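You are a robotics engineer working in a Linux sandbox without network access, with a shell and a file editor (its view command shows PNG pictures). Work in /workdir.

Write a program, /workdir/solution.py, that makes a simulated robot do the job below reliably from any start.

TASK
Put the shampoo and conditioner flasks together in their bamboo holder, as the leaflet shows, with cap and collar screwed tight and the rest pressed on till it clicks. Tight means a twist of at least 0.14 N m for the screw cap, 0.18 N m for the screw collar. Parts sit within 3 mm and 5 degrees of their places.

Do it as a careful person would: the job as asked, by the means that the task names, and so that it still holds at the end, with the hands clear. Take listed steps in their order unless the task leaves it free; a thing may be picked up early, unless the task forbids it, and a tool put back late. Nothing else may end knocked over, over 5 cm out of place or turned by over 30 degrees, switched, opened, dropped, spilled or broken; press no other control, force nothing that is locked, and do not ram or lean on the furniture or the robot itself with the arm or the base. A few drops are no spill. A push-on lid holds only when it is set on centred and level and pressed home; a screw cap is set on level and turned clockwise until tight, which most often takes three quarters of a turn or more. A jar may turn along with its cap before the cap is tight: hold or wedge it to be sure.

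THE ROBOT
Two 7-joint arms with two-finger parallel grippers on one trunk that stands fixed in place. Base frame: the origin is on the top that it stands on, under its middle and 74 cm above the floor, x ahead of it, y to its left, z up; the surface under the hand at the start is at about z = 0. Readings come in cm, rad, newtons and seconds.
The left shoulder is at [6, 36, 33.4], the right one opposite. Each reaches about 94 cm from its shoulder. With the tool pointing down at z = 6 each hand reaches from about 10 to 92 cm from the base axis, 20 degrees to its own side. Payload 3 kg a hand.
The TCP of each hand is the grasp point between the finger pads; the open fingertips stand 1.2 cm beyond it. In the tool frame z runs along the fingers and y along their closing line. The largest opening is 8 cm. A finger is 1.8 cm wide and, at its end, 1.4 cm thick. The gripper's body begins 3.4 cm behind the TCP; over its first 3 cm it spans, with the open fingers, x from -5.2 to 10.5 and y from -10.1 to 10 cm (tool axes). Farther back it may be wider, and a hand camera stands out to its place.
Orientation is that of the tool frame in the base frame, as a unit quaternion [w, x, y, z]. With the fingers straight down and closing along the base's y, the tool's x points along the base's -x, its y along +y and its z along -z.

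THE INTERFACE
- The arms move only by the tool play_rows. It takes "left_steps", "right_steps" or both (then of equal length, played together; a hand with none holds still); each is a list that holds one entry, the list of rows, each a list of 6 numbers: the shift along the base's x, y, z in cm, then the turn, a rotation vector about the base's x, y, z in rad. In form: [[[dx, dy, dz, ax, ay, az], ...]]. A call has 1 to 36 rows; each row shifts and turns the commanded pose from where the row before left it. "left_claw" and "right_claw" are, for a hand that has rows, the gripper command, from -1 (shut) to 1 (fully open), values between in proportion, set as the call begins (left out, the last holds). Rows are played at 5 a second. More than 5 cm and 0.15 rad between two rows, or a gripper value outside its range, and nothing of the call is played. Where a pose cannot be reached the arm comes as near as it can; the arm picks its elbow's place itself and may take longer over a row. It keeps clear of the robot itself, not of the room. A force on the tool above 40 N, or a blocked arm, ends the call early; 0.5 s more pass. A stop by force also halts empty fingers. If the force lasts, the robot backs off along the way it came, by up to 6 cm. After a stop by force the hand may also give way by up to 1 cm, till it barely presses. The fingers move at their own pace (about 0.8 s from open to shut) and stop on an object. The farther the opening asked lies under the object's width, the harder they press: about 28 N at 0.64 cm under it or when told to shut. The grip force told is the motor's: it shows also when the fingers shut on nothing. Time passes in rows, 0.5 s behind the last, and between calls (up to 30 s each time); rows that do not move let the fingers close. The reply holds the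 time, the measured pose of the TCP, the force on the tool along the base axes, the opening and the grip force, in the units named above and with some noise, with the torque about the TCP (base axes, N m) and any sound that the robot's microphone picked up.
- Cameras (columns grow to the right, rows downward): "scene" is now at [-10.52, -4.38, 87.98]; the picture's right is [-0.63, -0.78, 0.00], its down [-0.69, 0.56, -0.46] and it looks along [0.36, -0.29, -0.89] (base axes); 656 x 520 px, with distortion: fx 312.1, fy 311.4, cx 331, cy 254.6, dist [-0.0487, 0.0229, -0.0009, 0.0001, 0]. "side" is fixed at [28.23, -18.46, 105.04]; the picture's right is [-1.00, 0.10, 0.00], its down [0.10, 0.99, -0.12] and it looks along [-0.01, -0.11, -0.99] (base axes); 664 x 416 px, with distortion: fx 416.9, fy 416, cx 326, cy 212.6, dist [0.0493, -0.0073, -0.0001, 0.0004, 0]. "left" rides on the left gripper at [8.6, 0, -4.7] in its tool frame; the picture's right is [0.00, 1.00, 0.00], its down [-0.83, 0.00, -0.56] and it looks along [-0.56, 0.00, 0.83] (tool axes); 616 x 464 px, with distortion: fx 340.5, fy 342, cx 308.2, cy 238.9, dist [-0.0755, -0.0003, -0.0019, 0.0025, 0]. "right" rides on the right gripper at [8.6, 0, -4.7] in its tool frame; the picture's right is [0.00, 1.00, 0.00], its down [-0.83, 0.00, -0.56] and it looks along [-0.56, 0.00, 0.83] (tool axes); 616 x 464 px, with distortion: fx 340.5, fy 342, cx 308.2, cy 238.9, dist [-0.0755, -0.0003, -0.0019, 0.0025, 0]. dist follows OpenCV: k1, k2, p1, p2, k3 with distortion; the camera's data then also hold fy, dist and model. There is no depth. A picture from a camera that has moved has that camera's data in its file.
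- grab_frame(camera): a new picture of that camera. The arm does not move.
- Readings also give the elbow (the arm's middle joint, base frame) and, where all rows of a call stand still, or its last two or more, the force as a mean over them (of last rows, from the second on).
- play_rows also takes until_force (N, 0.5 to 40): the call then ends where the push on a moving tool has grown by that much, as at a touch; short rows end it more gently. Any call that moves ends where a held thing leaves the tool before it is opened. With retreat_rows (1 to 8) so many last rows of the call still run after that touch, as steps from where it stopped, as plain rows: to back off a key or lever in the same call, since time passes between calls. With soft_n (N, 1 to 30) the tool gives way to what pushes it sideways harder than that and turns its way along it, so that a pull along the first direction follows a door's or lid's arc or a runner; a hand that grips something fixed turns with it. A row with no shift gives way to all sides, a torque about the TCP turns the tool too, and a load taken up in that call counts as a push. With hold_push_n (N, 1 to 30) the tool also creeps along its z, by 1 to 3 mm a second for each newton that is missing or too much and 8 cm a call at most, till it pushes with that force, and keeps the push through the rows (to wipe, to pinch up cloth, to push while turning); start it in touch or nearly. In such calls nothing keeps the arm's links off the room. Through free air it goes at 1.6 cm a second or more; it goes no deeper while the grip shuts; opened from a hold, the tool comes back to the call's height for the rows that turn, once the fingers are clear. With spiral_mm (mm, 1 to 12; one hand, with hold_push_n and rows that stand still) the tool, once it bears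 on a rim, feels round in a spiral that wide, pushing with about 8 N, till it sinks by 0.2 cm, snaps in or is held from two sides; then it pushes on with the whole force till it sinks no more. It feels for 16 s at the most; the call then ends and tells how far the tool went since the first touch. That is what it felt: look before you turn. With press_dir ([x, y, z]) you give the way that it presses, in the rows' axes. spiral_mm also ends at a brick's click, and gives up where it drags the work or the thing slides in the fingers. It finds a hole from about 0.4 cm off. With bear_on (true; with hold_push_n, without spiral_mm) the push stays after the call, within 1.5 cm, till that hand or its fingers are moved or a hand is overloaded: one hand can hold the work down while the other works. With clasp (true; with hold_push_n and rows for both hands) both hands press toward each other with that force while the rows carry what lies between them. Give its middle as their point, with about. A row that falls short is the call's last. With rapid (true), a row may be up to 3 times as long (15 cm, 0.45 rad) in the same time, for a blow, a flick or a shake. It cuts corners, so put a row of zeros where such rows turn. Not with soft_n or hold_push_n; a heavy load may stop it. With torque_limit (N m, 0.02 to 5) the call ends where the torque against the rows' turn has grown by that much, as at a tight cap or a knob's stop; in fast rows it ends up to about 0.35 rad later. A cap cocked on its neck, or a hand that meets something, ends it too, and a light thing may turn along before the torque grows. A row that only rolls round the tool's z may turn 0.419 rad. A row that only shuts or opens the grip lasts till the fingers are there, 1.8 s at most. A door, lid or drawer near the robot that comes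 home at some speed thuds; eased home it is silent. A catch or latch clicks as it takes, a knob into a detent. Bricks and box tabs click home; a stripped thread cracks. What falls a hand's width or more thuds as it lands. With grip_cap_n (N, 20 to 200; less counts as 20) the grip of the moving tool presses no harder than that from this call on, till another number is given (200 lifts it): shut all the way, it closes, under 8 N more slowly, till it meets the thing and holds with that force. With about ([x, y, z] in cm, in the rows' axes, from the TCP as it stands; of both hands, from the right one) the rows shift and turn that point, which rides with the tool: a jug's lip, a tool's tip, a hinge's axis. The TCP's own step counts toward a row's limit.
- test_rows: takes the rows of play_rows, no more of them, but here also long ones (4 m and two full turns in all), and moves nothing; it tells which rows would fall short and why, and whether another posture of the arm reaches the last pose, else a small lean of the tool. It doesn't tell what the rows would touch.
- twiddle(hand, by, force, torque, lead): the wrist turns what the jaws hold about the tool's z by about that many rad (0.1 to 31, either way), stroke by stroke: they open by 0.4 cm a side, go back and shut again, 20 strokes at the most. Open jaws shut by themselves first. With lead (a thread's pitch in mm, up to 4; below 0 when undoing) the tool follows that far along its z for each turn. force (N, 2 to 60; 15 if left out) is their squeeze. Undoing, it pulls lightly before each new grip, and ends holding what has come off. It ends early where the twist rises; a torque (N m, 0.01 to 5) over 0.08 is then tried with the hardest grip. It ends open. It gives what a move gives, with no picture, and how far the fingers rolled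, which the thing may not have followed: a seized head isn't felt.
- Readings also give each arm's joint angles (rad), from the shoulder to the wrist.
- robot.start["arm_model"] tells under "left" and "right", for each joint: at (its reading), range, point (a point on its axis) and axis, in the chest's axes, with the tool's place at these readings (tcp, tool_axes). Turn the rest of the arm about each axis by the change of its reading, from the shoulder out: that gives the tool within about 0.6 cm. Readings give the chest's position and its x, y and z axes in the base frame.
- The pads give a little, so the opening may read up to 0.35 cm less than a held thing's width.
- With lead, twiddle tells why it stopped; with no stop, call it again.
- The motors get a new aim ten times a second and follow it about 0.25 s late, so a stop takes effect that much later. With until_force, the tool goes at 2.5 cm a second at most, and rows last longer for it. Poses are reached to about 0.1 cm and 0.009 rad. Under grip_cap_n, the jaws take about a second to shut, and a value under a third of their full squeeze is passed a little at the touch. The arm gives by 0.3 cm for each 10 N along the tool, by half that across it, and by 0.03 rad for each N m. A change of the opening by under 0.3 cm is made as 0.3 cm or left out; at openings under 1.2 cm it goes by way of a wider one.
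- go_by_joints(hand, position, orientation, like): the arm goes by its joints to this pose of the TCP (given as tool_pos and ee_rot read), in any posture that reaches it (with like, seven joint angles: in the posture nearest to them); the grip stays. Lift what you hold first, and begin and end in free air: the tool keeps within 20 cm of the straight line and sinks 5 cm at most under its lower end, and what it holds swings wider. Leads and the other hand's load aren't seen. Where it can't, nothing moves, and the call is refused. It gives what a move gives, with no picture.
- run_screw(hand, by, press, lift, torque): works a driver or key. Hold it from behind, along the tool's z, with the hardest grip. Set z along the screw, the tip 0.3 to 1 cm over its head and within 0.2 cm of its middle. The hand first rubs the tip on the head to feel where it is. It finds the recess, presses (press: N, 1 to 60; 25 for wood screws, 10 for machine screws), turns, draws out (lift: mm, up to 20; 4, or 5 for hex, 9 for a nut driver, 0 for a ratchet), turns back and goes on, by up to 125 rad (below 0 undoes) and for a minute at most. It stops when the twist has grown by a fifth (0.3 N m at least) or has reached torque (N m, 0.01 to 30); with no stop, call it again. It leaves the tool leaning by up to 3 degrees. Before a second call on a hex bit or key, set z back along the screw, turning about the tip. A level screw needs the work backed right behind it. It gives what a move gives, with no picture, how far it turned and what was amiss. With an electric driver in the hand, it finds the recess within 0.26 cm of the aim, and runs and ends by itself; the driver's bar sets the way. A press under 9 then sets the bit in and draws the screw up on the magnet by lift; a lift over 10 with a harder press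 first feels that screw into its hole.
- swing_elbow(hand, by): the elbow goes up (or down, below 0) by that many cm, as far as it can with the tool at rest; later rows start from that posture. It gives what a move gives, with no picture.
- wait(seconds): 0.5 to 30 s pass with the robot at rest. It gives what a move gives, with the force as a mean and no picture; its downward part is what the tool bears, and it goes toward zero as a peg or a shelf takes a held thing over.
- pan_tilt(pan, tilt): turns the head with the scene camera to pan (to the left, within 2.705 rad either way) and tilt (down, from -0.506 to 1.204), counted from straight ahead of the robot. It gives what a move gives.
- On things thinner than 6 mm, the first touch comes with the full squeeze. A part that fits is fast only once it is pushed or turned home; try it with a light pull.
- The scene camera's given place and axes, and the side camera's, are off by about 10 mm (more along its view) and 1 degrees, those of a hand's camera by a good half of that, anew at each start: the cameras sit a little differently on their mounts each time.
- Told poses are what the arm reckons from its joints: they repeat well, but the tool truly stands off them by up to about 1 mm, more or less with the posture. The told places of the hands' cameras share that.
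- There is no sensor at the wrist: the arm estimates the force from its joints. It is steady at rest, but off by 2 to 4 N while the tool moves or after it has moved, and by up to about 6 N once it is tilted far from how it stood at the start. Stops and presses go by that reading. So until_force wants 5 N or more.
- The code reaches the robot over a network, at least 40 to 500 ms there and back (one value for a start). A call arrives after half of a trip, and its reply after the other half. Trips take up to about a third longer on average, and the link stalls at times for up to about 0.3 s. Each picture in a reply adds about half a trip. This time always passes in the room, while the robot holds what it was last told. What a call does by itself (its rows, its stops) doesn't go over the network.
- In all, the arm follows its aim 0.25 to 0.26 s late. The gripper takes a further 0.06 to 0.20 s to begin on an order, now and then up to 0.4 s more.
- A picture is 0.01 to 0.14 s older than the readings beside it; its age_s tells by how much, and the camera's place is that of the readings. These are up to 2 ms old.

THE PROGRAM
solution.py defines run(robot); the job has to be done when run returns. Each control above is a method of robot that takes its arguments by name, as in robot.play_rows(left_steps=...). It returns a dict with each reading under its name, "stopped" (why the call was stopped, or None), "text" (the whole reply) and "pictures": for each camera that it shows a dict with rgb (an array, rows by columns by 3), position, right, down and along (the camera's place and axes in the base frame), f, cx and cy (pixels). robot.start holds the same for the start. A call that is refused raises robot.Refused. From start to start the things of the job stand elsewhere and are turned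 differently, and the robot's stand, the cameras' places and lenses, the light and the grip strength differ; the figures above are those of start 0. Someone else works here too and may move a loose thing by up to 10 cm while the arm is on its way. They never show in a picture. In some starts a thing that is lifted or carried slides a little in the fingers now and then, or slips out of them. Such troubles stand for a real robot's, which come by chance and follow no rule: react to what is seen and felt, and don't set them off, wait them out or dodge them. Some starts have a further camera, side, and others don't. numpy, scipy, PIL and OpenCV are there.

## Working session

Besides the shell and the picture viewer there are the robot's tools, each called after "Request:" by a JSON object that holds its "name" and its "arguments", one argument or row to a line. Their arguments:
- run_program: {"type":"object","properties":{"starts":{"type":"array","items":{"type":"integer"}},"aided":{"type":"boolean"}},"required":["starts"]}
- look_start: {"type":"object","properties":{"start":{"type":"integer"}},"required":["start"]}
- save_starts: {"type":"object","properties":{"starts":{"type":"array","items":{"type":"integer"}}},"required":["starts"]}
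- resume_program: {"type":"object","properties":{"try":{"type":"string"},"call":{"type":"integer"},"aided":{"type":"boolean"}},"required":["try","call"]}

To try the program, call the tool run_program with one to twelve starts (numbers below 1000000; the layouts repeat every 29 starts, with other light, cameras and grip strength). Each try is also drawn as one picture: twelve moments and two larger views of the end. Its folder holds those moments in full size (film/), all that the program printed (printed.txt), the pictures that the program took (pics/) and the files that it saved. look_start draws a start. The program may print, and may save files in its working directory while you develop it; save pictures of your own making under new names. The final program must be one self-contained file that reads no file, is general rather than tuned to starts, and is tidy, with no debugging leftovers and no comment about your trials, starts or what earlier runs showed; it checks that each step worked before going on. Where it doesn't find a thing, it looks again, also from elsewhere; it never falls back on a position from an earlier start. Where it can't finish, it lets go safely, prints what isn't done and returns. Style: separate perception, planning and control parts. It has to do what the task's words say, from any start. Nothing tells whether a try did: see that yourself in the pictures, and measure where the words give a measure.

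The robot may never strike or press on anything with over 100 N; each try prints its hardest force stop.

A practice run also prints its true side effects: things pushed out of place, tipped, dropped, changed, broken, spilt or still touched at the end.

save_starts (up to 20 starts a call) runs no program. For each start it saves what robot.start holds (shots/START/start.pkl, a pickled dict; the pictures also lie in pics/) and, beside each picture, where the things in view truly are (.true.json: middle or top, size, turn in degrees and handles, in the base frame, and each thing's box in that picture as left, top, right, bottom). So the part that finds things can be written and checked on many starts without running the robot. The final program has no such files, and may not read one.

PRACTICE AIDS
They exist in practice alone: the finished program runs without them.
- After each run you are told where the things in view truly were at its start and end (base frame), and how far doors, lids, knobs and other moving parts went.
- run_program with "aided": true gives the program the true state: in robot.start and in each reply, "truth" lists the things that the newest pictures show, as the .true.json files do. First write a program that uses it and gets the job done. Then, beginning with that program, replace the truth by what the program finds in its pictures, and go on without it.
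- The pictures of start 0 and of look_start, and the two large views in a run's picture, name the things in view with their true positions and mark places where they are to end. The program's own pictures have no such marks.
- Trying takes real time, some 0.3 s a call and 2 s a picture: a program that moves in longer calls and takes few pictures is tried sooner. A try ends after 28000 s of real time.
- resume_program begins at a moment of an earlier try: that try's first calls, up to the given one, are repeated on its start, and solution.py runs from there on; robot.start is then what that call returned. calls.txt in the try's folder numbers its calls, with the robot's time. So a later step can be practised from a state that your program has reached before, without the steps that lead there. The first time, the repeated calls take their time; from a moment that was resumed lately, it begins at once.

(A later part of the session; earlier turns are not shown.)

```bash
cd /workdir; ls dev; wc -l dev/k_*.py dev/x_*.py; cat dev/k_head.py dev/k_geom.py dev/k_parts.py
```

```text
ba.py
build.sh
d2.py
d3.py
data.py
diag.py
draw.py
explore2.py
explore_base.py
fake.py
fakeall.sh
feas.py
feas.sh
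held.sh
k_arm.py
k_arms.py
k_coll.py
k_eyes.py
k_fit.py
k_geom.py
k_head.py
k_job.py
k_model.py
k_parts.py
k_plan.py
k_see.py
k_view.py
kin0.py
lib.py
mast.py
mont.py
p_col.py
probe_an.py
probe_an2.py
probe_an3.py
rect.py
sub.py
t_ask.py
t_cal.py
t_cal2.py
t_col.py
t_crop.py
t_det.py
t_det2.py
t_held.py
t_held2.py
t_hem.py
t_pad.py
t_replay.py
t_shape.py
t_state.py
t_sup.py
train.py
vis.py
why.py
x_eyes.py
x_geo.py
x_log.py
x_phys.py
x_phys2.py
x_phys3.py
x_probe.py
x_rig.py
x_watch.py
   110 dev/k_arm.py
   125 dev/k_arms.py
   237 dev/k_coll.py
   173 dev/k_eyes.py
   130 dev/k_fit.py
    85 dev/k_geom.py
     8 dev/k_head.py
   489 dev/k_job.py
   145 dev/k_model.py
   190 dev/k_parts.py
   509 dev/k_plan.py
   139 dev/k_see.py
   214 dev/k_view.py
    52 dev/x_eyes.py
    35 dev/x_geo.py
    70 dev/x_log.py
    40 dev/x_phys.py
    35 dev/x_phys2.py
    54 dev/x_phys3.py
    28 dev/x_probe.py
    69 dev/x_rig.py
    45 dev/x_watch.py
  2982 total
"""Puts the shampoo and conditioner flasks together in their bamboo holder.

Perception lays models of the things on the colours and edges of the pictures.
Planning chooses hands, grasps, postures and routes that keep clear of them.
Control takes the leaflet's steps in order: it looks, grasps, sets on by touch,
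presses or screws, and checks each step before it goes on to the next.
"""

import contextlib
import copy
import functools
import itertools
import math
import re
from collections import namedtuple

import cv2
import numpy as np
from scipy.ndimage import map_coordinates
from scipy.spatial import KDTree
from scipy.spatial.transform import Rotation

PI = math.pi
UP = np.array([0.0, 0.0, 1.0])
HANDS = ("left", "right")


# --------------------------------------------------------------------------
# Geometry (cm, rad; a pose is a 4 x 4 matrix)
# --------------------------------------------------------------------------

def unit(v):
    v = np.asarray(v, float)
    return v / (np.linalg.norm(v, axis=-1, keepdims=True) + 1e-12)


def pose(position=(0, 0, 0), rotation=None):
    T = np.eye(4)
    T[:3, 3] = position
    if rotation is not None:
        T[:3, :3] = rotation
    return T


def turn(rotvec):
    return Rotation.from_rotvec(rotvec).as_matrix()


def rotvec_of(R):
    return Rotation.from_matrix(R).as_rotvec()


def yawed(angle):
    return turn([0, 0, angle])


def inverse(T):
    return pose(-T[:3, :3].T @ T[:3, 3], T[:3, :3].T)


def apply(T, points):
    return np.asarray(points, float) @ T[:3, :3].T + T[:3, 3]


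def shifted(T, shift):
    return pose(T[:3, 3] + shift, T[:3, :3])


def backed(T, distance):
    """The tool pose T drawn back along its own z."""
    return shifted(T, -distance * T[:3, 2])


def pose_gap(A, B):
    """Shift and turn (base axes) that take pose A to pose B."""
    return np.r_[B[:3, 3] - A[:3, 3], rotvec_of(B[:3, :3] @ A[:3, :3].T)]


def stepped(T, gap):
    return pose(T[:3, 3] + gap[:3], turn(gap[3:]) @ T[:3, :3])


def tilt_of(T):
    return math.acos(np.clip(T[2, 2], -1, 1))


def heading_of(T):
    return math.atan2(T[1, 0], T[0, 0])


def tool_down(heading):
    """Tool orientation with the fingers down and the camera looking along heading."""
    return yawed(heading) @ np.diag([-1.0, 1.0, -1.0])


# --------------------------------------------------------------------------
# The kit: shapes, and the leaflet's steps. A thing's origin is the middle of
# its foot, z runs up its axis and x along its longer side.
# --------------------------------------------------------------------------

WHITE, TEAL, PURPLE, ORANGE, YELLOW, BAMBOO, WOOD, SHADE = range(8)
OVAL_POWER = 2.5


Rest = namedtuple("Rest", "tilt least most pose")     # a part that leans by least to most settles in this pose


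class Shape:
    """A round or oval body: rings (z, half length, half width, colour above) up its outside, and its bores."""

    def __init__(self, rings, top_bore=None, foot_bore=None, label_gap=0.0):
        self.rings = np.array(rings, float)
        self.top_bore, self.foot_bore, self.label_gap = top_bore, foot_bore, label_gap
        self.height = self.rings[-1, 0]
        self.length, self.width = 2 * self.rings[:, 1].max(), 2 * self.rings[:, 2].max()
        self.round = self.length == self.width
        self.hull = np.vstack([ring_points(*ring[:3], np.arange(24) * PI / 12) for ring in self.rings])
        self.rests = self.find_rests()

    def find_rests(self):
        """The ways the body can stand or lie on the table, from upright to upside down."""
        z, a, b = self.rings[:, :3].T
        bulk = np.diff(z) * (a[1:] + a[:-1]) * (b[1:] + b[:-1])
        weight = bulk @ (z[1:] + z[:-1]) / 2 / bulk.sum()
        tilts = np.radians(np.arange(181))
        level = (np.outer(np.sin(tilts), b) + np.outer(np.cos(tilts), weight - z)).max(1)
        crests = [0] + [k for k in range(1, 180) if level[k] == level[max(0, k - 8):k + 9].max()] + [180]
        rests = []
        for first, last in zip(crests, crests[1:]):
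            tilt = tilts[first + level[first:last + 1].argmin()]
            rests.append(Rest(tilt, tilts[first], tilts[last], self.grounded(turn([tilt, 0, 0]))))
        return rests

    def grounded(self, R):
        """The pose, turned by R, in which the body touches the table with its middle over the origin."""
        return pose([*(-R[:2, 2] * self.height / 2), -(self.hull @ R[2]).min()], R)

    def rest_for(self, T):
        return next(rest for rest in self.rests if tilt_of(T) <= rest.most)


def ring_points(z, a, b, angles):
    """Points on a circle, or on an oval that is a little fuller than an ellipse."""
    power = 2 if a == b else OVAL_POWER
    c, s = np.cos(angles), np.sin(angles)
    scale = (np.abs(c) ** power + np.abs(s) ** power) ** (-1 / power)
    return np.c_[a * c * scale, b * s * scale, np.full(len(angles), z)]


def round_shape(colour, rings, top_bore=None, foot_bore=None):
    bores = [bore and (bore[0], bore[0], bore[1]) for bore in (top_bore, foot_bore)]
    return Shape([(z, radius, radius, colour) for z, radius in rings], *bores)


def flask_shape(colour, neck, bore):
    return Shape([(0, 2.93, 1.72, WHITE), (0.25, 3.13, 1.92, WHITE), (3.4, 3.2, 1.97, colour), (9.0, 3.32, 2.05, WHITE),
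                  (12.75, 3.4, 2.1, WHITE), (12.75, 3.21, 1.91, WHITE), (13.3, 3.21, 1.91, WHITE),
                  (13.65, neck, neck, WHITE), (15.02, neck, neck, WHITE)], (bore, bore, 3.0), label_gap=0.55)


def top_shape(colour, a, b, height, seam, chamfer):
    return Shape([(0, a, b, colour), (seam - 0.04, a, b, SHADE), (seam + 0.04, a, b, colour), (height - 0.29, a, b, colour),
                  (height, a - chamfer, b - chamfer, colour)], foot_bore=(a - 0.16, b - 0.16, height - 0.4))


HOLDER, LEAFLET, SHAMPOO, CONDITIONER = "flask holder", "leaflet", "shampoo flask", "conditioner flask"
HOLDER_SIZE = np.array([21.0, 9.0, 4.2])
LEAFLET_SIZE = (42.0, 29.7)
LEAFLET_SHEET = pose([0, -9.65, 0], turn([-0.47, 0, 0]))     # the sheet rises along z from its lower edge

SHAPES = {
    SHAMPOO: flask_shape(TEAL, 1.2, 0.98),
    CONDITIONER: flask_shape(PURPLE, 1.54, 1.33),
    "neck plug": round_shape(ORANGE, [(0, 0.87), (0.8, 0.87), (0.8, 1.125), (1.68, 1.125)], (0.835, 0.7)),
    "inner vial": round_shape(YELLOW, [(0, 1.28), (3.6, 1.28), (3.6, 1.53), (3.8, 1.53), (3.8, 1.26), (4.63, 1.26)],
                              (1.035, 4.4)),
    "screw cap": round_shape(TEAL, [(0, 1.47), (2.27, 1.47)], None, (1.25, 2.1)),
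    "nozzle insert": round_shape(WHITE, [(0, 1.0), (0.62, 1.0), (0.62, 1.27), (0.8, 1.27), (0.8, 0.62), (1.8, 0.62),
                                         (1.94, 0.42)], (0.18, 1.0)),
    "screw collar": round_shape(PURPLE, [(0, 1.81), (1.7, 1.81)], (1.28, 0.2), (1.6, 1.51)),
    "oval compartment": Shape([(0, 3.4, 2.1, WHITE), (3.17, 3.4, 2.1, TEAL), (3.8, 3.4, 2.1, WHITE), (4.05, 3.4, 2.1, WHITE),
                               (4.05, 3.2, 1.9, WHITE), (5.0, 3.2, 1.9, WHITE), (5.16, 3.03, 1.73, WHITE),
                               (5.16, 0.71, 0.71, WHITE), (5.42, 0.71, 0.71, WHITE)], (0.5, 0.5, 1.0), (3.3, 2.0, 3.8)),
    "tall flask top": top_shape(PURPLE, 3.39, 2.08, 6.43, 5.44, 0.39),
    "short flask top": top_shape(TEAL, 3.3, 2.02, 2.43, 1.34, 0.3),
}

# base and seat: where the part ends; grip: height of the TCP on it; twist: torque to screw it with
Step = namedtuple("Step", "name base seat fixing grip twist", defaults=(None,))
STEPS = [
    Step(SHAMPOO, HOLDER, (-5.2, 0.45, 1.3), "set", 12.2),
    Step(CONDITIONER, HOLDER, (5.2, 0.45, 1.3), "set", 12.2),
    Step("neck plug", SHAMPOO, (0, 0, 14.2), "press", 2.15),
    Step("inner vial", CONDITIONER, (0, 0, 11.5), "press", 5.15),
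    Step("screw cap", SHAMPOO, (0, 0, 13.9), "screw", 2.0, 0.20),
    Step("nozzle insert", CONDITIONER, (0, 0, 15.6), "press", 2.1),
    Step("screw collar", CONDITIONER, (0, 0, 13.9), "screw", 1.6, 0.25),
    Step("oval compartment", SHAMPOO, (0, 0, 12.75), "press", 2.8),
    Step("tall flask top", CONDITIONER, (0, 0, 12.75), "press", 4.2),
    Step("short flask top", SHAMPOO, (0, 0, 16.8), "press", 1.7),
]


def step_of(name):
    return next(step for step in STEPS if step.name == name)


def likenesses(shape):
    """The turns about its axis after which a part looks the same."""
    return [pose(rotation=yawed(a)) for a in (np.arange(24) * PI / 12 if shape.round else (0, PI))]


def nearest_likeness(shape, T, wanted):
    """Pose T of a part, turned about its axis to the likeness nearest to the wanted pose."""
    R = T[:3, :3].T @ wanted[:3, :3]
    angle = math.atan2(R[1, 0] - R[0, 1], R[0, 0] + R[1, 1])
    return T @ pose(rotation=yawed(angle if shape.round else PI * round(angle / PI)))


def middle_of(name, T):
    return apply(T, [0, 0, (SHAPES[name].height if name in SHAPES else HOLDER_SIZE[2]) / 2])


def apart(name, A, B):
    """How far a thing's points lie apart, roughly, between two of its poses."""
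    A = nearest_likeness(SHAPES[name], A, B) if name in SHAPES else A
    return np.linalg.norm(middle_of(name, A) - middle_of(name, B)) + 3 * np.linalg.norm(pose_gap(A, B)[3:])


class World:
    """What is known of the things: their poses, how far off these may be, and which parts sit on which."""

    def __init__(self):
        self.poses, self.doubts, self.bases, self.lost, self.table_marks = {}, {}, {}, set(), []
        self.unsure = set()     # things that have been seen from one place only

    def carried_by(self, name):
        """The parts that move along with a thing."""
        on_it = [part for part, base in self.bases.items() if base == name]
        return on_it + [upper for part in on_it for upper in self.carried_by(part)]

    def put(self, name, T, doubt=0.5):
        if name in self.poses:
            change = T @ inverse(self.poses[name])
            for part in self.carried_by(name):
                self.poses[part] = change @ self.poses[part]
        self.poses[name], self.doubts[name] = T, doubt
        self.lost.discard(name)
        self.table_marks.append(T[:2, 3])

    def fix(self, step):
        """Notes that a step's part now sits on its base."""
        self.poses[step.name], self.doubts[step.name] = self.seat(step), self.doubts[step.base]
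        self.bases[step.name] = step.base

    def lose(self, name, near=None):
        """Notes that a thing is no longer where it was; near is a pose to search from."""
        self.lost.add(name)
        self.bases.pop(name, None)
        self.unsure.discard(name)
        if near is not None:
            self.poses[name] = pose(near[:3, 3] * [1, 1, 0])

    def missing(self, held=None):
        names = [HOLDER, LEAFLET] + [step.name for step in STEPS]
        return [name for name in names if name != held and (name in self.lost or name not in self.poses)]

    def loose(self):
        """The steps whose parts lie at known places on the table."""
        return [step for step in STEPS if step.name in self.poses and step.name not in self.bases]

    def seat(self, step):
        return self.poses[step.base] @ pose(step.seat)

    def stack(self, step):
        """The things that a step's part is put into or over."""
        return [HOLDER] if step.base == HOLDER else [step.base] + self.carried_by(step.base)

    def free_height(self, step):
        """How far above its seat a part is clear of them."""
        tops = [2 * middle_of(name, self.poses[name])[2] - self.poses[name][2, 3]
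                for name in self.stack(step) if name != step.name]
        return max(tops) - self.seat(step)[2, 3]
```

```bash
cd /workdir; cat dev/k_job.py
```

```text
# --------------------------------------------------------------------------
# Control: the job
# --------------------------------------------------------------------------

TRIES = 8
SEARCH_LOOKS = 30
TOUCH = 7.0         # force that counts as a touch
PRESSES = (16.0, 30.0)
THREAD_PITCH = 3.0  # mm
THREAD_RISE = 0.6   # a cap rests this far above its seat before it is turned
SEATED = 0.28       # a part this near its seat's height is home


class Job:
    def __init__(self, robot):
        self.arms, self.world = Arms(robot), World()
        self.eyes, self.planner = Eyes(self.world), None
        self.hand = None                    # the hand at work
        self.parked = {}                    # hand: posture
        self.bound_for = None               # the hand and posture last travelled to
        self.held, self.grasp = None, None
        self.done, self.fast = [], set()    # fast: parts that have clicked, or have been turned tight

    # ---- getting about

    def spheres(self, hand):
        carrying = self.held and hand == self.hand
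        return tool_spheres(self.arms.opening(hand), load_spheres(self.held, inverse(self.grasp.tool)) if carrying else None)

    def travel(self, hand, posture):
        solids = self.planner.solids([self.held]) + self.planner.unknown_solids()
        space, self.bound_for = Space(hand, solids, self.arms.joints(other_hand(hand))), (hand, posture)
        route = plan_route(space, self.arms.joints(hand), posture, self.spheres(hand))
        if route is None:
            raise Blocked(f"no clear route for the {hand} arm")
        self.parked.pop(hand, None)
        for waypoint in route:
            if self.held and hand == self.hand:
                self.arms.glide(hand, waypoint)
                self.check_hold()
            else:
                self.arms.swing(hand, waypoint)

    def shun(self):
        """Notes that the posture last travelled to has led to trouble."""
        hand, posture = self.bound_for
        self.planner.shunned[hand].append(posture)

    def park(self, hand, posture):
        if hand not in self.parked:
            self.travel(hand, self.planner.ready(hand))
        self.travel(hand, posture)
        self.parked[hand] = posture

    def use(self, hand, work=None):
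        """Makes this the hand at work, with the other arm out of the way of the work."""
        idle = other_hand(hand)
        posture = self.planner.parked(idle, work)
        if idle not in self.parked or (posture is not self.planner.parked(idle) and (posture != self.parked[idle]).any()):
            self.park(idle, posture)
        self.hand = hand
        if hand in self.parked:
            self.travel(hand, self.planner.ready(hand))

    def back_off(self, distance=APPROACH):
        self.arms.line(self.hand, backed(self.arms.tool(self.hand), distance))

    # ---- looking

    def see(self, camera=None):
        camera = camera or self.hand
        picture = self.arms.picture(camera)
        if self.held:
            self.world.poses[self.held] = self.arms.tool(self.hand) @ inverse(self.grasp.tool)
        hold = (self.arms.tool(camera), self.arms.opening(camera)) if camera in HANDS else (None, None)
        return self.eyes.view(camera, picture, self.arms.both(), *hold)

    def look_at(self, target, distance, used):
        """A picture of a point from a side that none of the used tool poses had; None if there is no such view."""
        reach = self.planner.view(self.hand, target, distance, self.spheres(self.hand), used, self.arms.both())
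        if reach is None:
            return None
        used.append(reach.tool)
        try:
            self.travel(self.hand, reach.posture)
        except Blocked:
            self.shun()
            return None
        return self.see()

    def find_leaflet(self):
        """The leaflet tells on which side the wall is, so it is looked for before the arms swing."""
        pan, tilt = self.arms.state["head pan, tilt"]
        for turned in (0, 0.5, -0.5, 1.1, -1.1):
            if turned:
                self.arms.call("pan_tilt", pan=pan + turned, tilt=tilt - 0.1)
            if self.eyes.discover(self.see("scene"), [LEAFLET]):
                return
        raise Failure("the leaflet is nowhere to be seen")

    def find_missing(self):
        """Looks about, from ever other places, until it is known where every thing is."""
        used, seen, checked, idle = [], [], [], 0
        while len(seen) < SEARCH_LOOKS:
            if self.hand not in self.eyes.mounts and HOLDER not in self.world.missing():
                self.calibrate()
            missing = self.world.missing(self.held)
            unsure = [name for name in sorted(self.world.unsure) if checked.count(name) < 4]
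            if not missing and not unsure:
                self.world.unsure.clear()
                return
            self.rise()
            if unsure and (not missing or len(seen) > 3):
                checked.append(unsure[0])
                view = self.look_at(self.planner.telling_spot(unsure[0]), 30, used)
            else:
                target, distance = self.planner.search_spot(missing[0], seen)
                view = self.look_at(target, distance, used)
                seen.append((target, view))
            if view is not None:
                self.eyes.review(view, None, self.held)
            idle = 0 if missing != self.world.missing(self.held) or set(unsure) - self.world.unsure else idle + 1
            if idle % 3 == 2 and not self.held:
                self.use(other_hand(self.hand))
        raise Failure(f"the {missing[0]} is nowhere to be seen")

    def rise(self):
        """Takes the hand up above whatever may stand unseen on the table."""
        tool = self.arms.tool(self.hand)
        lowest = (placed_spheres(tool, self.spheres(self.hand))[:, 2] - self.spheres(self.hand)[:, 3]).min()
        for target in (shifted(tool, (UNKNOWN_HEIGHT + 1 - lowest) * UP), backed(tool, 6)) if lowest < UNKNOWN_HEIGHT else ():
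            way = follow(self.hand, self.arms.joints(self.hand), target)
            if way is not None and self.planner.space(self.hand, [self.held]).full_gap(way, self.spheres(self.hand)).min() > 0.3:
                self.arms.line(self.hand, target)
                return

    def calibrate(self):
        """Finds how the working hand's camera sits on its mount, from views all round the holder."""
        views, used = [], []
        for distance in (38, 27, 33, 24, 30, 36):
            if len(views) >= 4 and self.eyes.calibrate(views):
                return
            view = self.look_at(middle_of(HOLDER, self.world.poses[HOLDER]), distance, used)
            if view is not None:
                self.eyes.review(view)
                views.append(view)
            if HOLDER in self.world.lost:
                raise Setback("the holder is not where it was")
        if not self.eyes.calibrate(views):
            raise Setback(f"the {self.hand} camera could not be calibrated")

    def prepare(self, hand, work=None):
        self.use(hand, work)
        if hand not in self.eyes.mounts:
            self.calibrate()
            return False
        return True

    def survey(self):
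        self.arms.raise_both(12)
        self.find_leaflet()
        self.planner = Planner(self.world)
        self.travel(self.planner.wall_hand, self.planner.ready(self.planner.wall_hand))
        self.use(self.planner.wall_hand)
        self.eyes.discover(self.see("scene"), [HOLDER])

    # ---- taking things up and putting them down

    def sight(self, name, strict=False):
        """Measures where a thing is now. Plans no longer hold if it, or one near it, has been moved."""
        view, before = self.see(), self.world.poses[name]
        moved = self.eyes.review(view, name, self.held, strict)
        gap = pose_gap(before, self.world.poses[name])
        return view, not moved and np.linalg.norm(gap[:3]) < 1.5 and np.linalg.norm(gap[3:]) < 0.25

    def close_in(self, aim):
        """Moves the open fingers slowly round a thing; draws back if they meet something on the way."""
        try:
            self.arms.move(self.hand, aim, 0.5, until_force=2 * TOUCH)
        except Blocked:
            self.back_off()
            raise

    def take(self, transfer):
        """Closes the fingers on a thing."""
        name, hand, grasp, arms = transfer.name, self.hand, transfer.grasp, self.arms
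        arms.grip(hand, grasp.opening)
        self.travel(hand, transfer.pick.posture)
        aim = transfer.pick.tool
        for last in (False, True):
            if not self.sight(name, strict=not last and name != HOLDER)[1]:
                if last:
                    self.back_off()
                raise Setback(f"things have moved about the {name}")
            T = self.world.poses[name]
            aim = (T if name == HOLDER else nearest_likeness(SHAPES[name], T, aim @ inverse(grasp.tool))) @ grasp.tool
            if not last:
                arms.move(hand, backed(aim, APPROACH / 2))
                self.close_in(aim)
            elif np.linalg.norm(pose_gap(arms.tool(hand), aim)[:2]) > 0.1:
                self.close_in(aim)
        arms.grip(hand, 0)
        if not 0.45 * min(grasp.span, 2) < arms.opening(hand) < grasp.span + 0.45:
            arms.grip(hand, grasp.opening)
            self.back_off()
            self.eyes.forget(name)
            raise Setback(f"the {name} is not in the grip as it should be")
        self.held, self.grasp = name, grasp._replace(span=arms.opening(hand))

    def check_hold(self):
        if self.held and self.arms.opening(self.hand) < EMPTY:
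            name, self.held = self.held, None
            self.world.lose(name, self.arms.tool(self.hand))
            raise Setback(f"the {name} slipped out of the fingers")

    def measure_hold(self, view):
        """Updates the grasp to how the part really sits in the fingers."""
        T = self.eyes.locate_held(view, self.held)
        if T is not None:
            self.grasp = self.grasp._replace(tool=inverse(T) @ view.tool)

    def aim_for(self, T):
        """The tool pose that brings the held part to pose T."""
        now = self.arms.tool(self.hand) @ inverse(self.grasp.tool)
        return nearest_likeness(SHAPES[self.held], T, now) @ self.grasp.tool

    def release(self):
        self.arms.grip(self.hand, max(self.grasp.opening, self.arms.opening(self.hand) + 1))
        self.held = None

    def lift(self):
        tool = self.arms.tool(self.hand)
        self.arms.line(self.hand, shifted(tool, 0.8 * UP), 0.8)
        self.check_hold()
        self.arms.line(self.hand, lifted(tool), 2)
        self.check_hold()

    def put_down(self, spot=None):
        """Stands or lays the held part on a bare spot of the table."""
        name, hand = self.held, self.hand
        for _ in range(3):
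            reach, landed = self.planner.put_down(hand, name, self.grasp, spot)
            self.travel(hand, reach.posture)
            view = self.see()
            self.measure_hold(view)
            if not self.eyes.review(view, None, name):
                break
            spot = None
        aim, landed = touch_down(name, self.grasp, reach.tool, landed)
        self.arms.move(hand, shifted(aim, 1.2 * UP), 2)
        self.arms.line(hand, shifted(aim, -0.3 * UP), 0.25, until_force=TOUCH - 1)
        self.check_hold()
        self.world.put(name, landed)
        self.release()
        self.back_off()
        self.sight(name, strict=True)

    def drag(self, target):
        """Slides the held thing to a pose, barely off the table."""
        name, tool = self.held, self.arms.tool(self.hand)
        shift = (target - self.world.poses[name])[:3, 3] * [1, 1, 0]
        self.arms.line(self.hand, shifted(tool, 0.5 * UP), 0.5)
        self.arms.line(self.hand, shifted(tool, shift + 0.5 * UP), 0.5, until_force=25)
        self.arms.line(self.hand, shifted(self.arms.tool(self.hand), -0.5 * UP), 0.25)
        self.world.put(name, shifted(self.world.poses[name], (self.arms.tool(self.hand) - tool)[:3, 3] * [1, 1, 0]))
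        self.release()
        self.back_off()
        self.sight(name, strict=name != HOLDER)

    # ---- fitting

    def height_over_seat(self, step):
        return (self.arms.tool(self.hand) @ inverse(self.grasp.tool))[2, 3] - self.world.seat(step)[2, 3]

    def hover(self, step):
        """Brings the held part over its seat and measures both; tells whether that is in reach."""
        self.use(self.hand, self.world.seat(step)[:3, 3])
        for _ in range(4):
            self.find_missing()
            reach = self.planner.place(self.hand, step, self.grasp)
            if reach is None:
                return False
            self.travel(self.hand, reach.posture)
            for _ in range(3):
                view, unmoved = self.sight(step.base)
                if not unmoved:
                    break
                self.measure_hold(view)
                above = shifted(self.aim_for(self.world.seat(step)), (self.world.free_height(step) + HOVER / 2) * UP)
                gap = pose_gap(self.arms.tool(self.hand), above)
                if np.linalg.norm(gap[3:]) > 0.35:
                    break
                self.arms.align(self.hand, above)
                self.check_hold()
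                if np.linalg.norm(gap[:2]) < 0.25 and np.linalg.norm(gap[3:]) < 0.05:
                    return True
        return False

    def insert(self, step, feel):
        """Lowers the held part onto its seat and presses it on; tells whether it went in."""
        arms, hand, self.arms.latched = self.arms, self.hand, False
        limit = {"set": 0.5, "press": 0.4, "screw": THREAD_RISE + 0.4}[step.fixing]
        touched = arms.line(hand, shifted(self.aim_for(self.world.seat(step)), -1.2 * UP), 0.35, until_force=TOUCH)
        self.check_hold()
        if not touched:
            self.eyes.forget(HOLDER)
            return False
        if feel and self.height_over_seat(step) > limit:
            arms.push_down(hand, 10, spiral_mm=4)
        if step.fixing == "press":
            self.press_home()
        elif self.height_over_seat(step) > limit:
            arms.push_down(hand, 10)
        self.check_hold()
        return arms.latched or self.height_over_seat(step) < limit

    def press_home(self):
        for force in PRESSES:
            if not self.arms.latched:
                self.arms.push_down(self.hand, force)

    def leave(self, step):
        """Draws the hand back from a seated part, and notes whether that has clicked and stayed home."""
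        self.back_off()
        if self.arms.latched:
            self.fast.add(step.name)

    def fit(self, step):
        """Puts the held part on its seat and lets go of it."""
        for attempt in range(3):
            if not self.hover(step):
                break
            above = self.arms.tool(self.hand)
            if self.insert(step, feel=attempt > 0):
                self.release()
                self.world.fix(step)
                self.fast.discard(step.name)
                if step.fixing == "screw":
                    self.screw(step)
                self.leave(step)
                return
            self.arms.line(self.hand, shifted(self.arms.tool(self.hand), (above[2, 3] + 1 - self.arms.tool(self.hand)[2, 3]) * UP), 1)
        raise Setback(f"the {step.name} did not go on")

    def screw(self, step, rise=THREAD_RISE):
        """Turns a cap that lies on its thread, between the open fingers, until it is tight."""
        for _ in range(3):
            upright = self.world.seat(step) @ pose([0, 0, step.grip + rise], tool_down(0))
            heading = heading_of(self.arms.tool(self.hand)) - heading_of(upright)
            self.arms.align(self.hand, pose(upright[:3, 3], yawed(heading) @ upright[:3, :3]))
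            reply = self.arms.call("twiddle", hand=self.hand, by=15, force=20, torque=step.twist, lead=THREAD_PITCH)
            if "rose to the torque" in (reply["stopped"] or ""):
                self.fast.add(step.name)
                return
            rise = THREAD_RISE / 2

    def return_to(self, step, plan, opening):
        """Brings a hand back over a seated part; gives the tool pose at the part. plan(hand) gives a reach or None."""
        hand = next((hand for hand in (self.hand, other_hand(self.hand)) if plan(hand)), None)
        if hand is None:
            raise Failure(f"the {step.name} is out of reach on its seat")
        self.prepare(hand, self.world.seat(step)[:3, 3])
        reach, before = plan(hand), self.world.seat(step)
        self.arms.grip(hand, opening)
        if reach is not None:
            self.travel(hand, reach.posture)
        if reach is None or not self.sight(step.base)[1]:
            raise Setback(f"things have moved about the {step.base}")
        return shifted(reach.tool, (self.world.seat(step) - before)[:3, 3])

    def press_again(self, step):
        """Presses a seated part home with the shut fingertips."""
        top = self.return_to(step, lambda hand: self.planner.press(hand, step, self.arms.joints(hand)), 0)
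        self.arms.move(self.hand, backed(top, 2))
        self.arms.latched = False
        self.arms.line(self.hand, backed(top, -0.5), 0.3, until_force=TOUCH)
        self.press_home()
        if not self.arms.latched:
            self.arms.line(self.hand, backed(self.arms.tool(self.hand), -0.5), 0.05, until_force=5)
        self.leave(step)
        self.arms.grip(self.hand, WIDEST)

    def screw_again(self, step, rise):
        """Takes hold of a cap once more; one that stopped too high is eased back before it is turned on."""
        grasp = fitting_grasps(step)[0]
        aim = shifted(self.return_to(step, lambda hand: self.planner.place(hand, step, grasp), grasp.opening), rise * UP)
        self.arms.move(self.hand, backed(aim, 4))
        self.close_in(aim)
        if step.name in self.fast:
            self.fast.remove(step.name)
            self.arms.call("twiddle", hand=self.hand, by=-3, force=20)
            self.arms.grip(self.hand, grasp.opening)
        self.screw(step, rise)
        self.back_off()

    def confirm(self, step):
        """Looks whether a part is home, and presses or turns it again if it is not."""
        used = []
        for attempt in range(4):
            rise = self.eyes.rise_on_seat(self.see(), step)
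            for distance in (22, 26) if rise is None else ():
                view = self.look_at(self.world.seat(step)[:3, 3], distance, used)
                rise = rise if rise is not None or view is None else self.eyes.rise_on_seat(view, step)
            if rise is None:
                self.world.lose(step.name, self.world.seat(step))
                raise Setback(f"the {step.name} is not on its seat")
            fast, pressed = step.name in self.fast, step.fixing == "press"
            if (fast or step.fixing == "set" or (pressed and attempt > 0)) and rise < SEATED * (2 if fast and pressed else 1):
                self.done.append(step.name)
                return
            if step.fixing == "screw":
                self.screw_again(step, min(rise, 2 * THREAD_RISE))
            else:
                self.press_again(step)
        raise Failure(f"the {step.name} does not go home")

    # ---- the whole

    def carry_out(self, transfer):
        if not self.prepare(transfer.hand, self.world.poses[transfer.name][:3, 3]):
            return
        self.take(transfer)
        if transfer.dragged:
            self.drag(transfer.spot)
            return
        self.lift()
        if transfer.spot is None:
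            self.fit(next(step for step in STEPS if step.name == transfer.name))
        else:
            self.put_down(transfer.spot)

    def advance(self, step):
        """Does the next thing that a step needs."""
        if self.held:
            self.put_down()
        self.find_missing()
        if step.name in self.world.bases:
            self.confirm(step)
            return
        move = None if self.world.bases else self.planner.early_move(self.hand)
        move = move or self.planner.transfer(step, self.hand)
        if move is None:
            raise Failure(f"there is no way to bring the {step.name} to its seat")
        self.carry_out(move)

    def work(self):
        self.survey()
        for step in STEPS:
            setbacks = 0
            for _ in range(3 * TRIES):
                try:
                    self.advance(step)
                except Setback as setback:
                    setbacks += 1
                    print(f"{step.name}: {setback}")
                    if isinstance(setback, Blocked):
                        self.shun()
                    with contextlib.suppress(Setback):
                        self.check_hold()
                if step.name in self.done or setbacks == TRIES:
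                    break
            if step.name not in self.done:
                raise Failure(f"the {step.name} could not be fitted")

    def withdraw(self):
        """Puts down what is held and takes the hand clear of the work."""
        if self.held:
            with contextlib.suppress(Setback, Failure, self.arms.robot.Refused):
                self.put_down()
        if self.held:
            self.arms.line(self.hand, shifted(self.arms.tool(self.hand), -40 * UP), 0.5, until_force=TOUCH)
            self.release()
            self.back_off()
        if self.hand:
            with contextlib.suppress(Setback):
                self.travel(self.hand, self.planner.ready(self.hand))


def run(robot):
    job = Job(robot)
    try:
        job.work()
    except (Failure, Setback, robot.Refused) as problem:
        print(f"Stopped: {problem}.")
    job.withdraw()
    left = [step.name for step in STEPS if step.name not in job.done]
    print("Not done: " + ", ".join(left) if left else "Both flasks are put together in their holder.")
```

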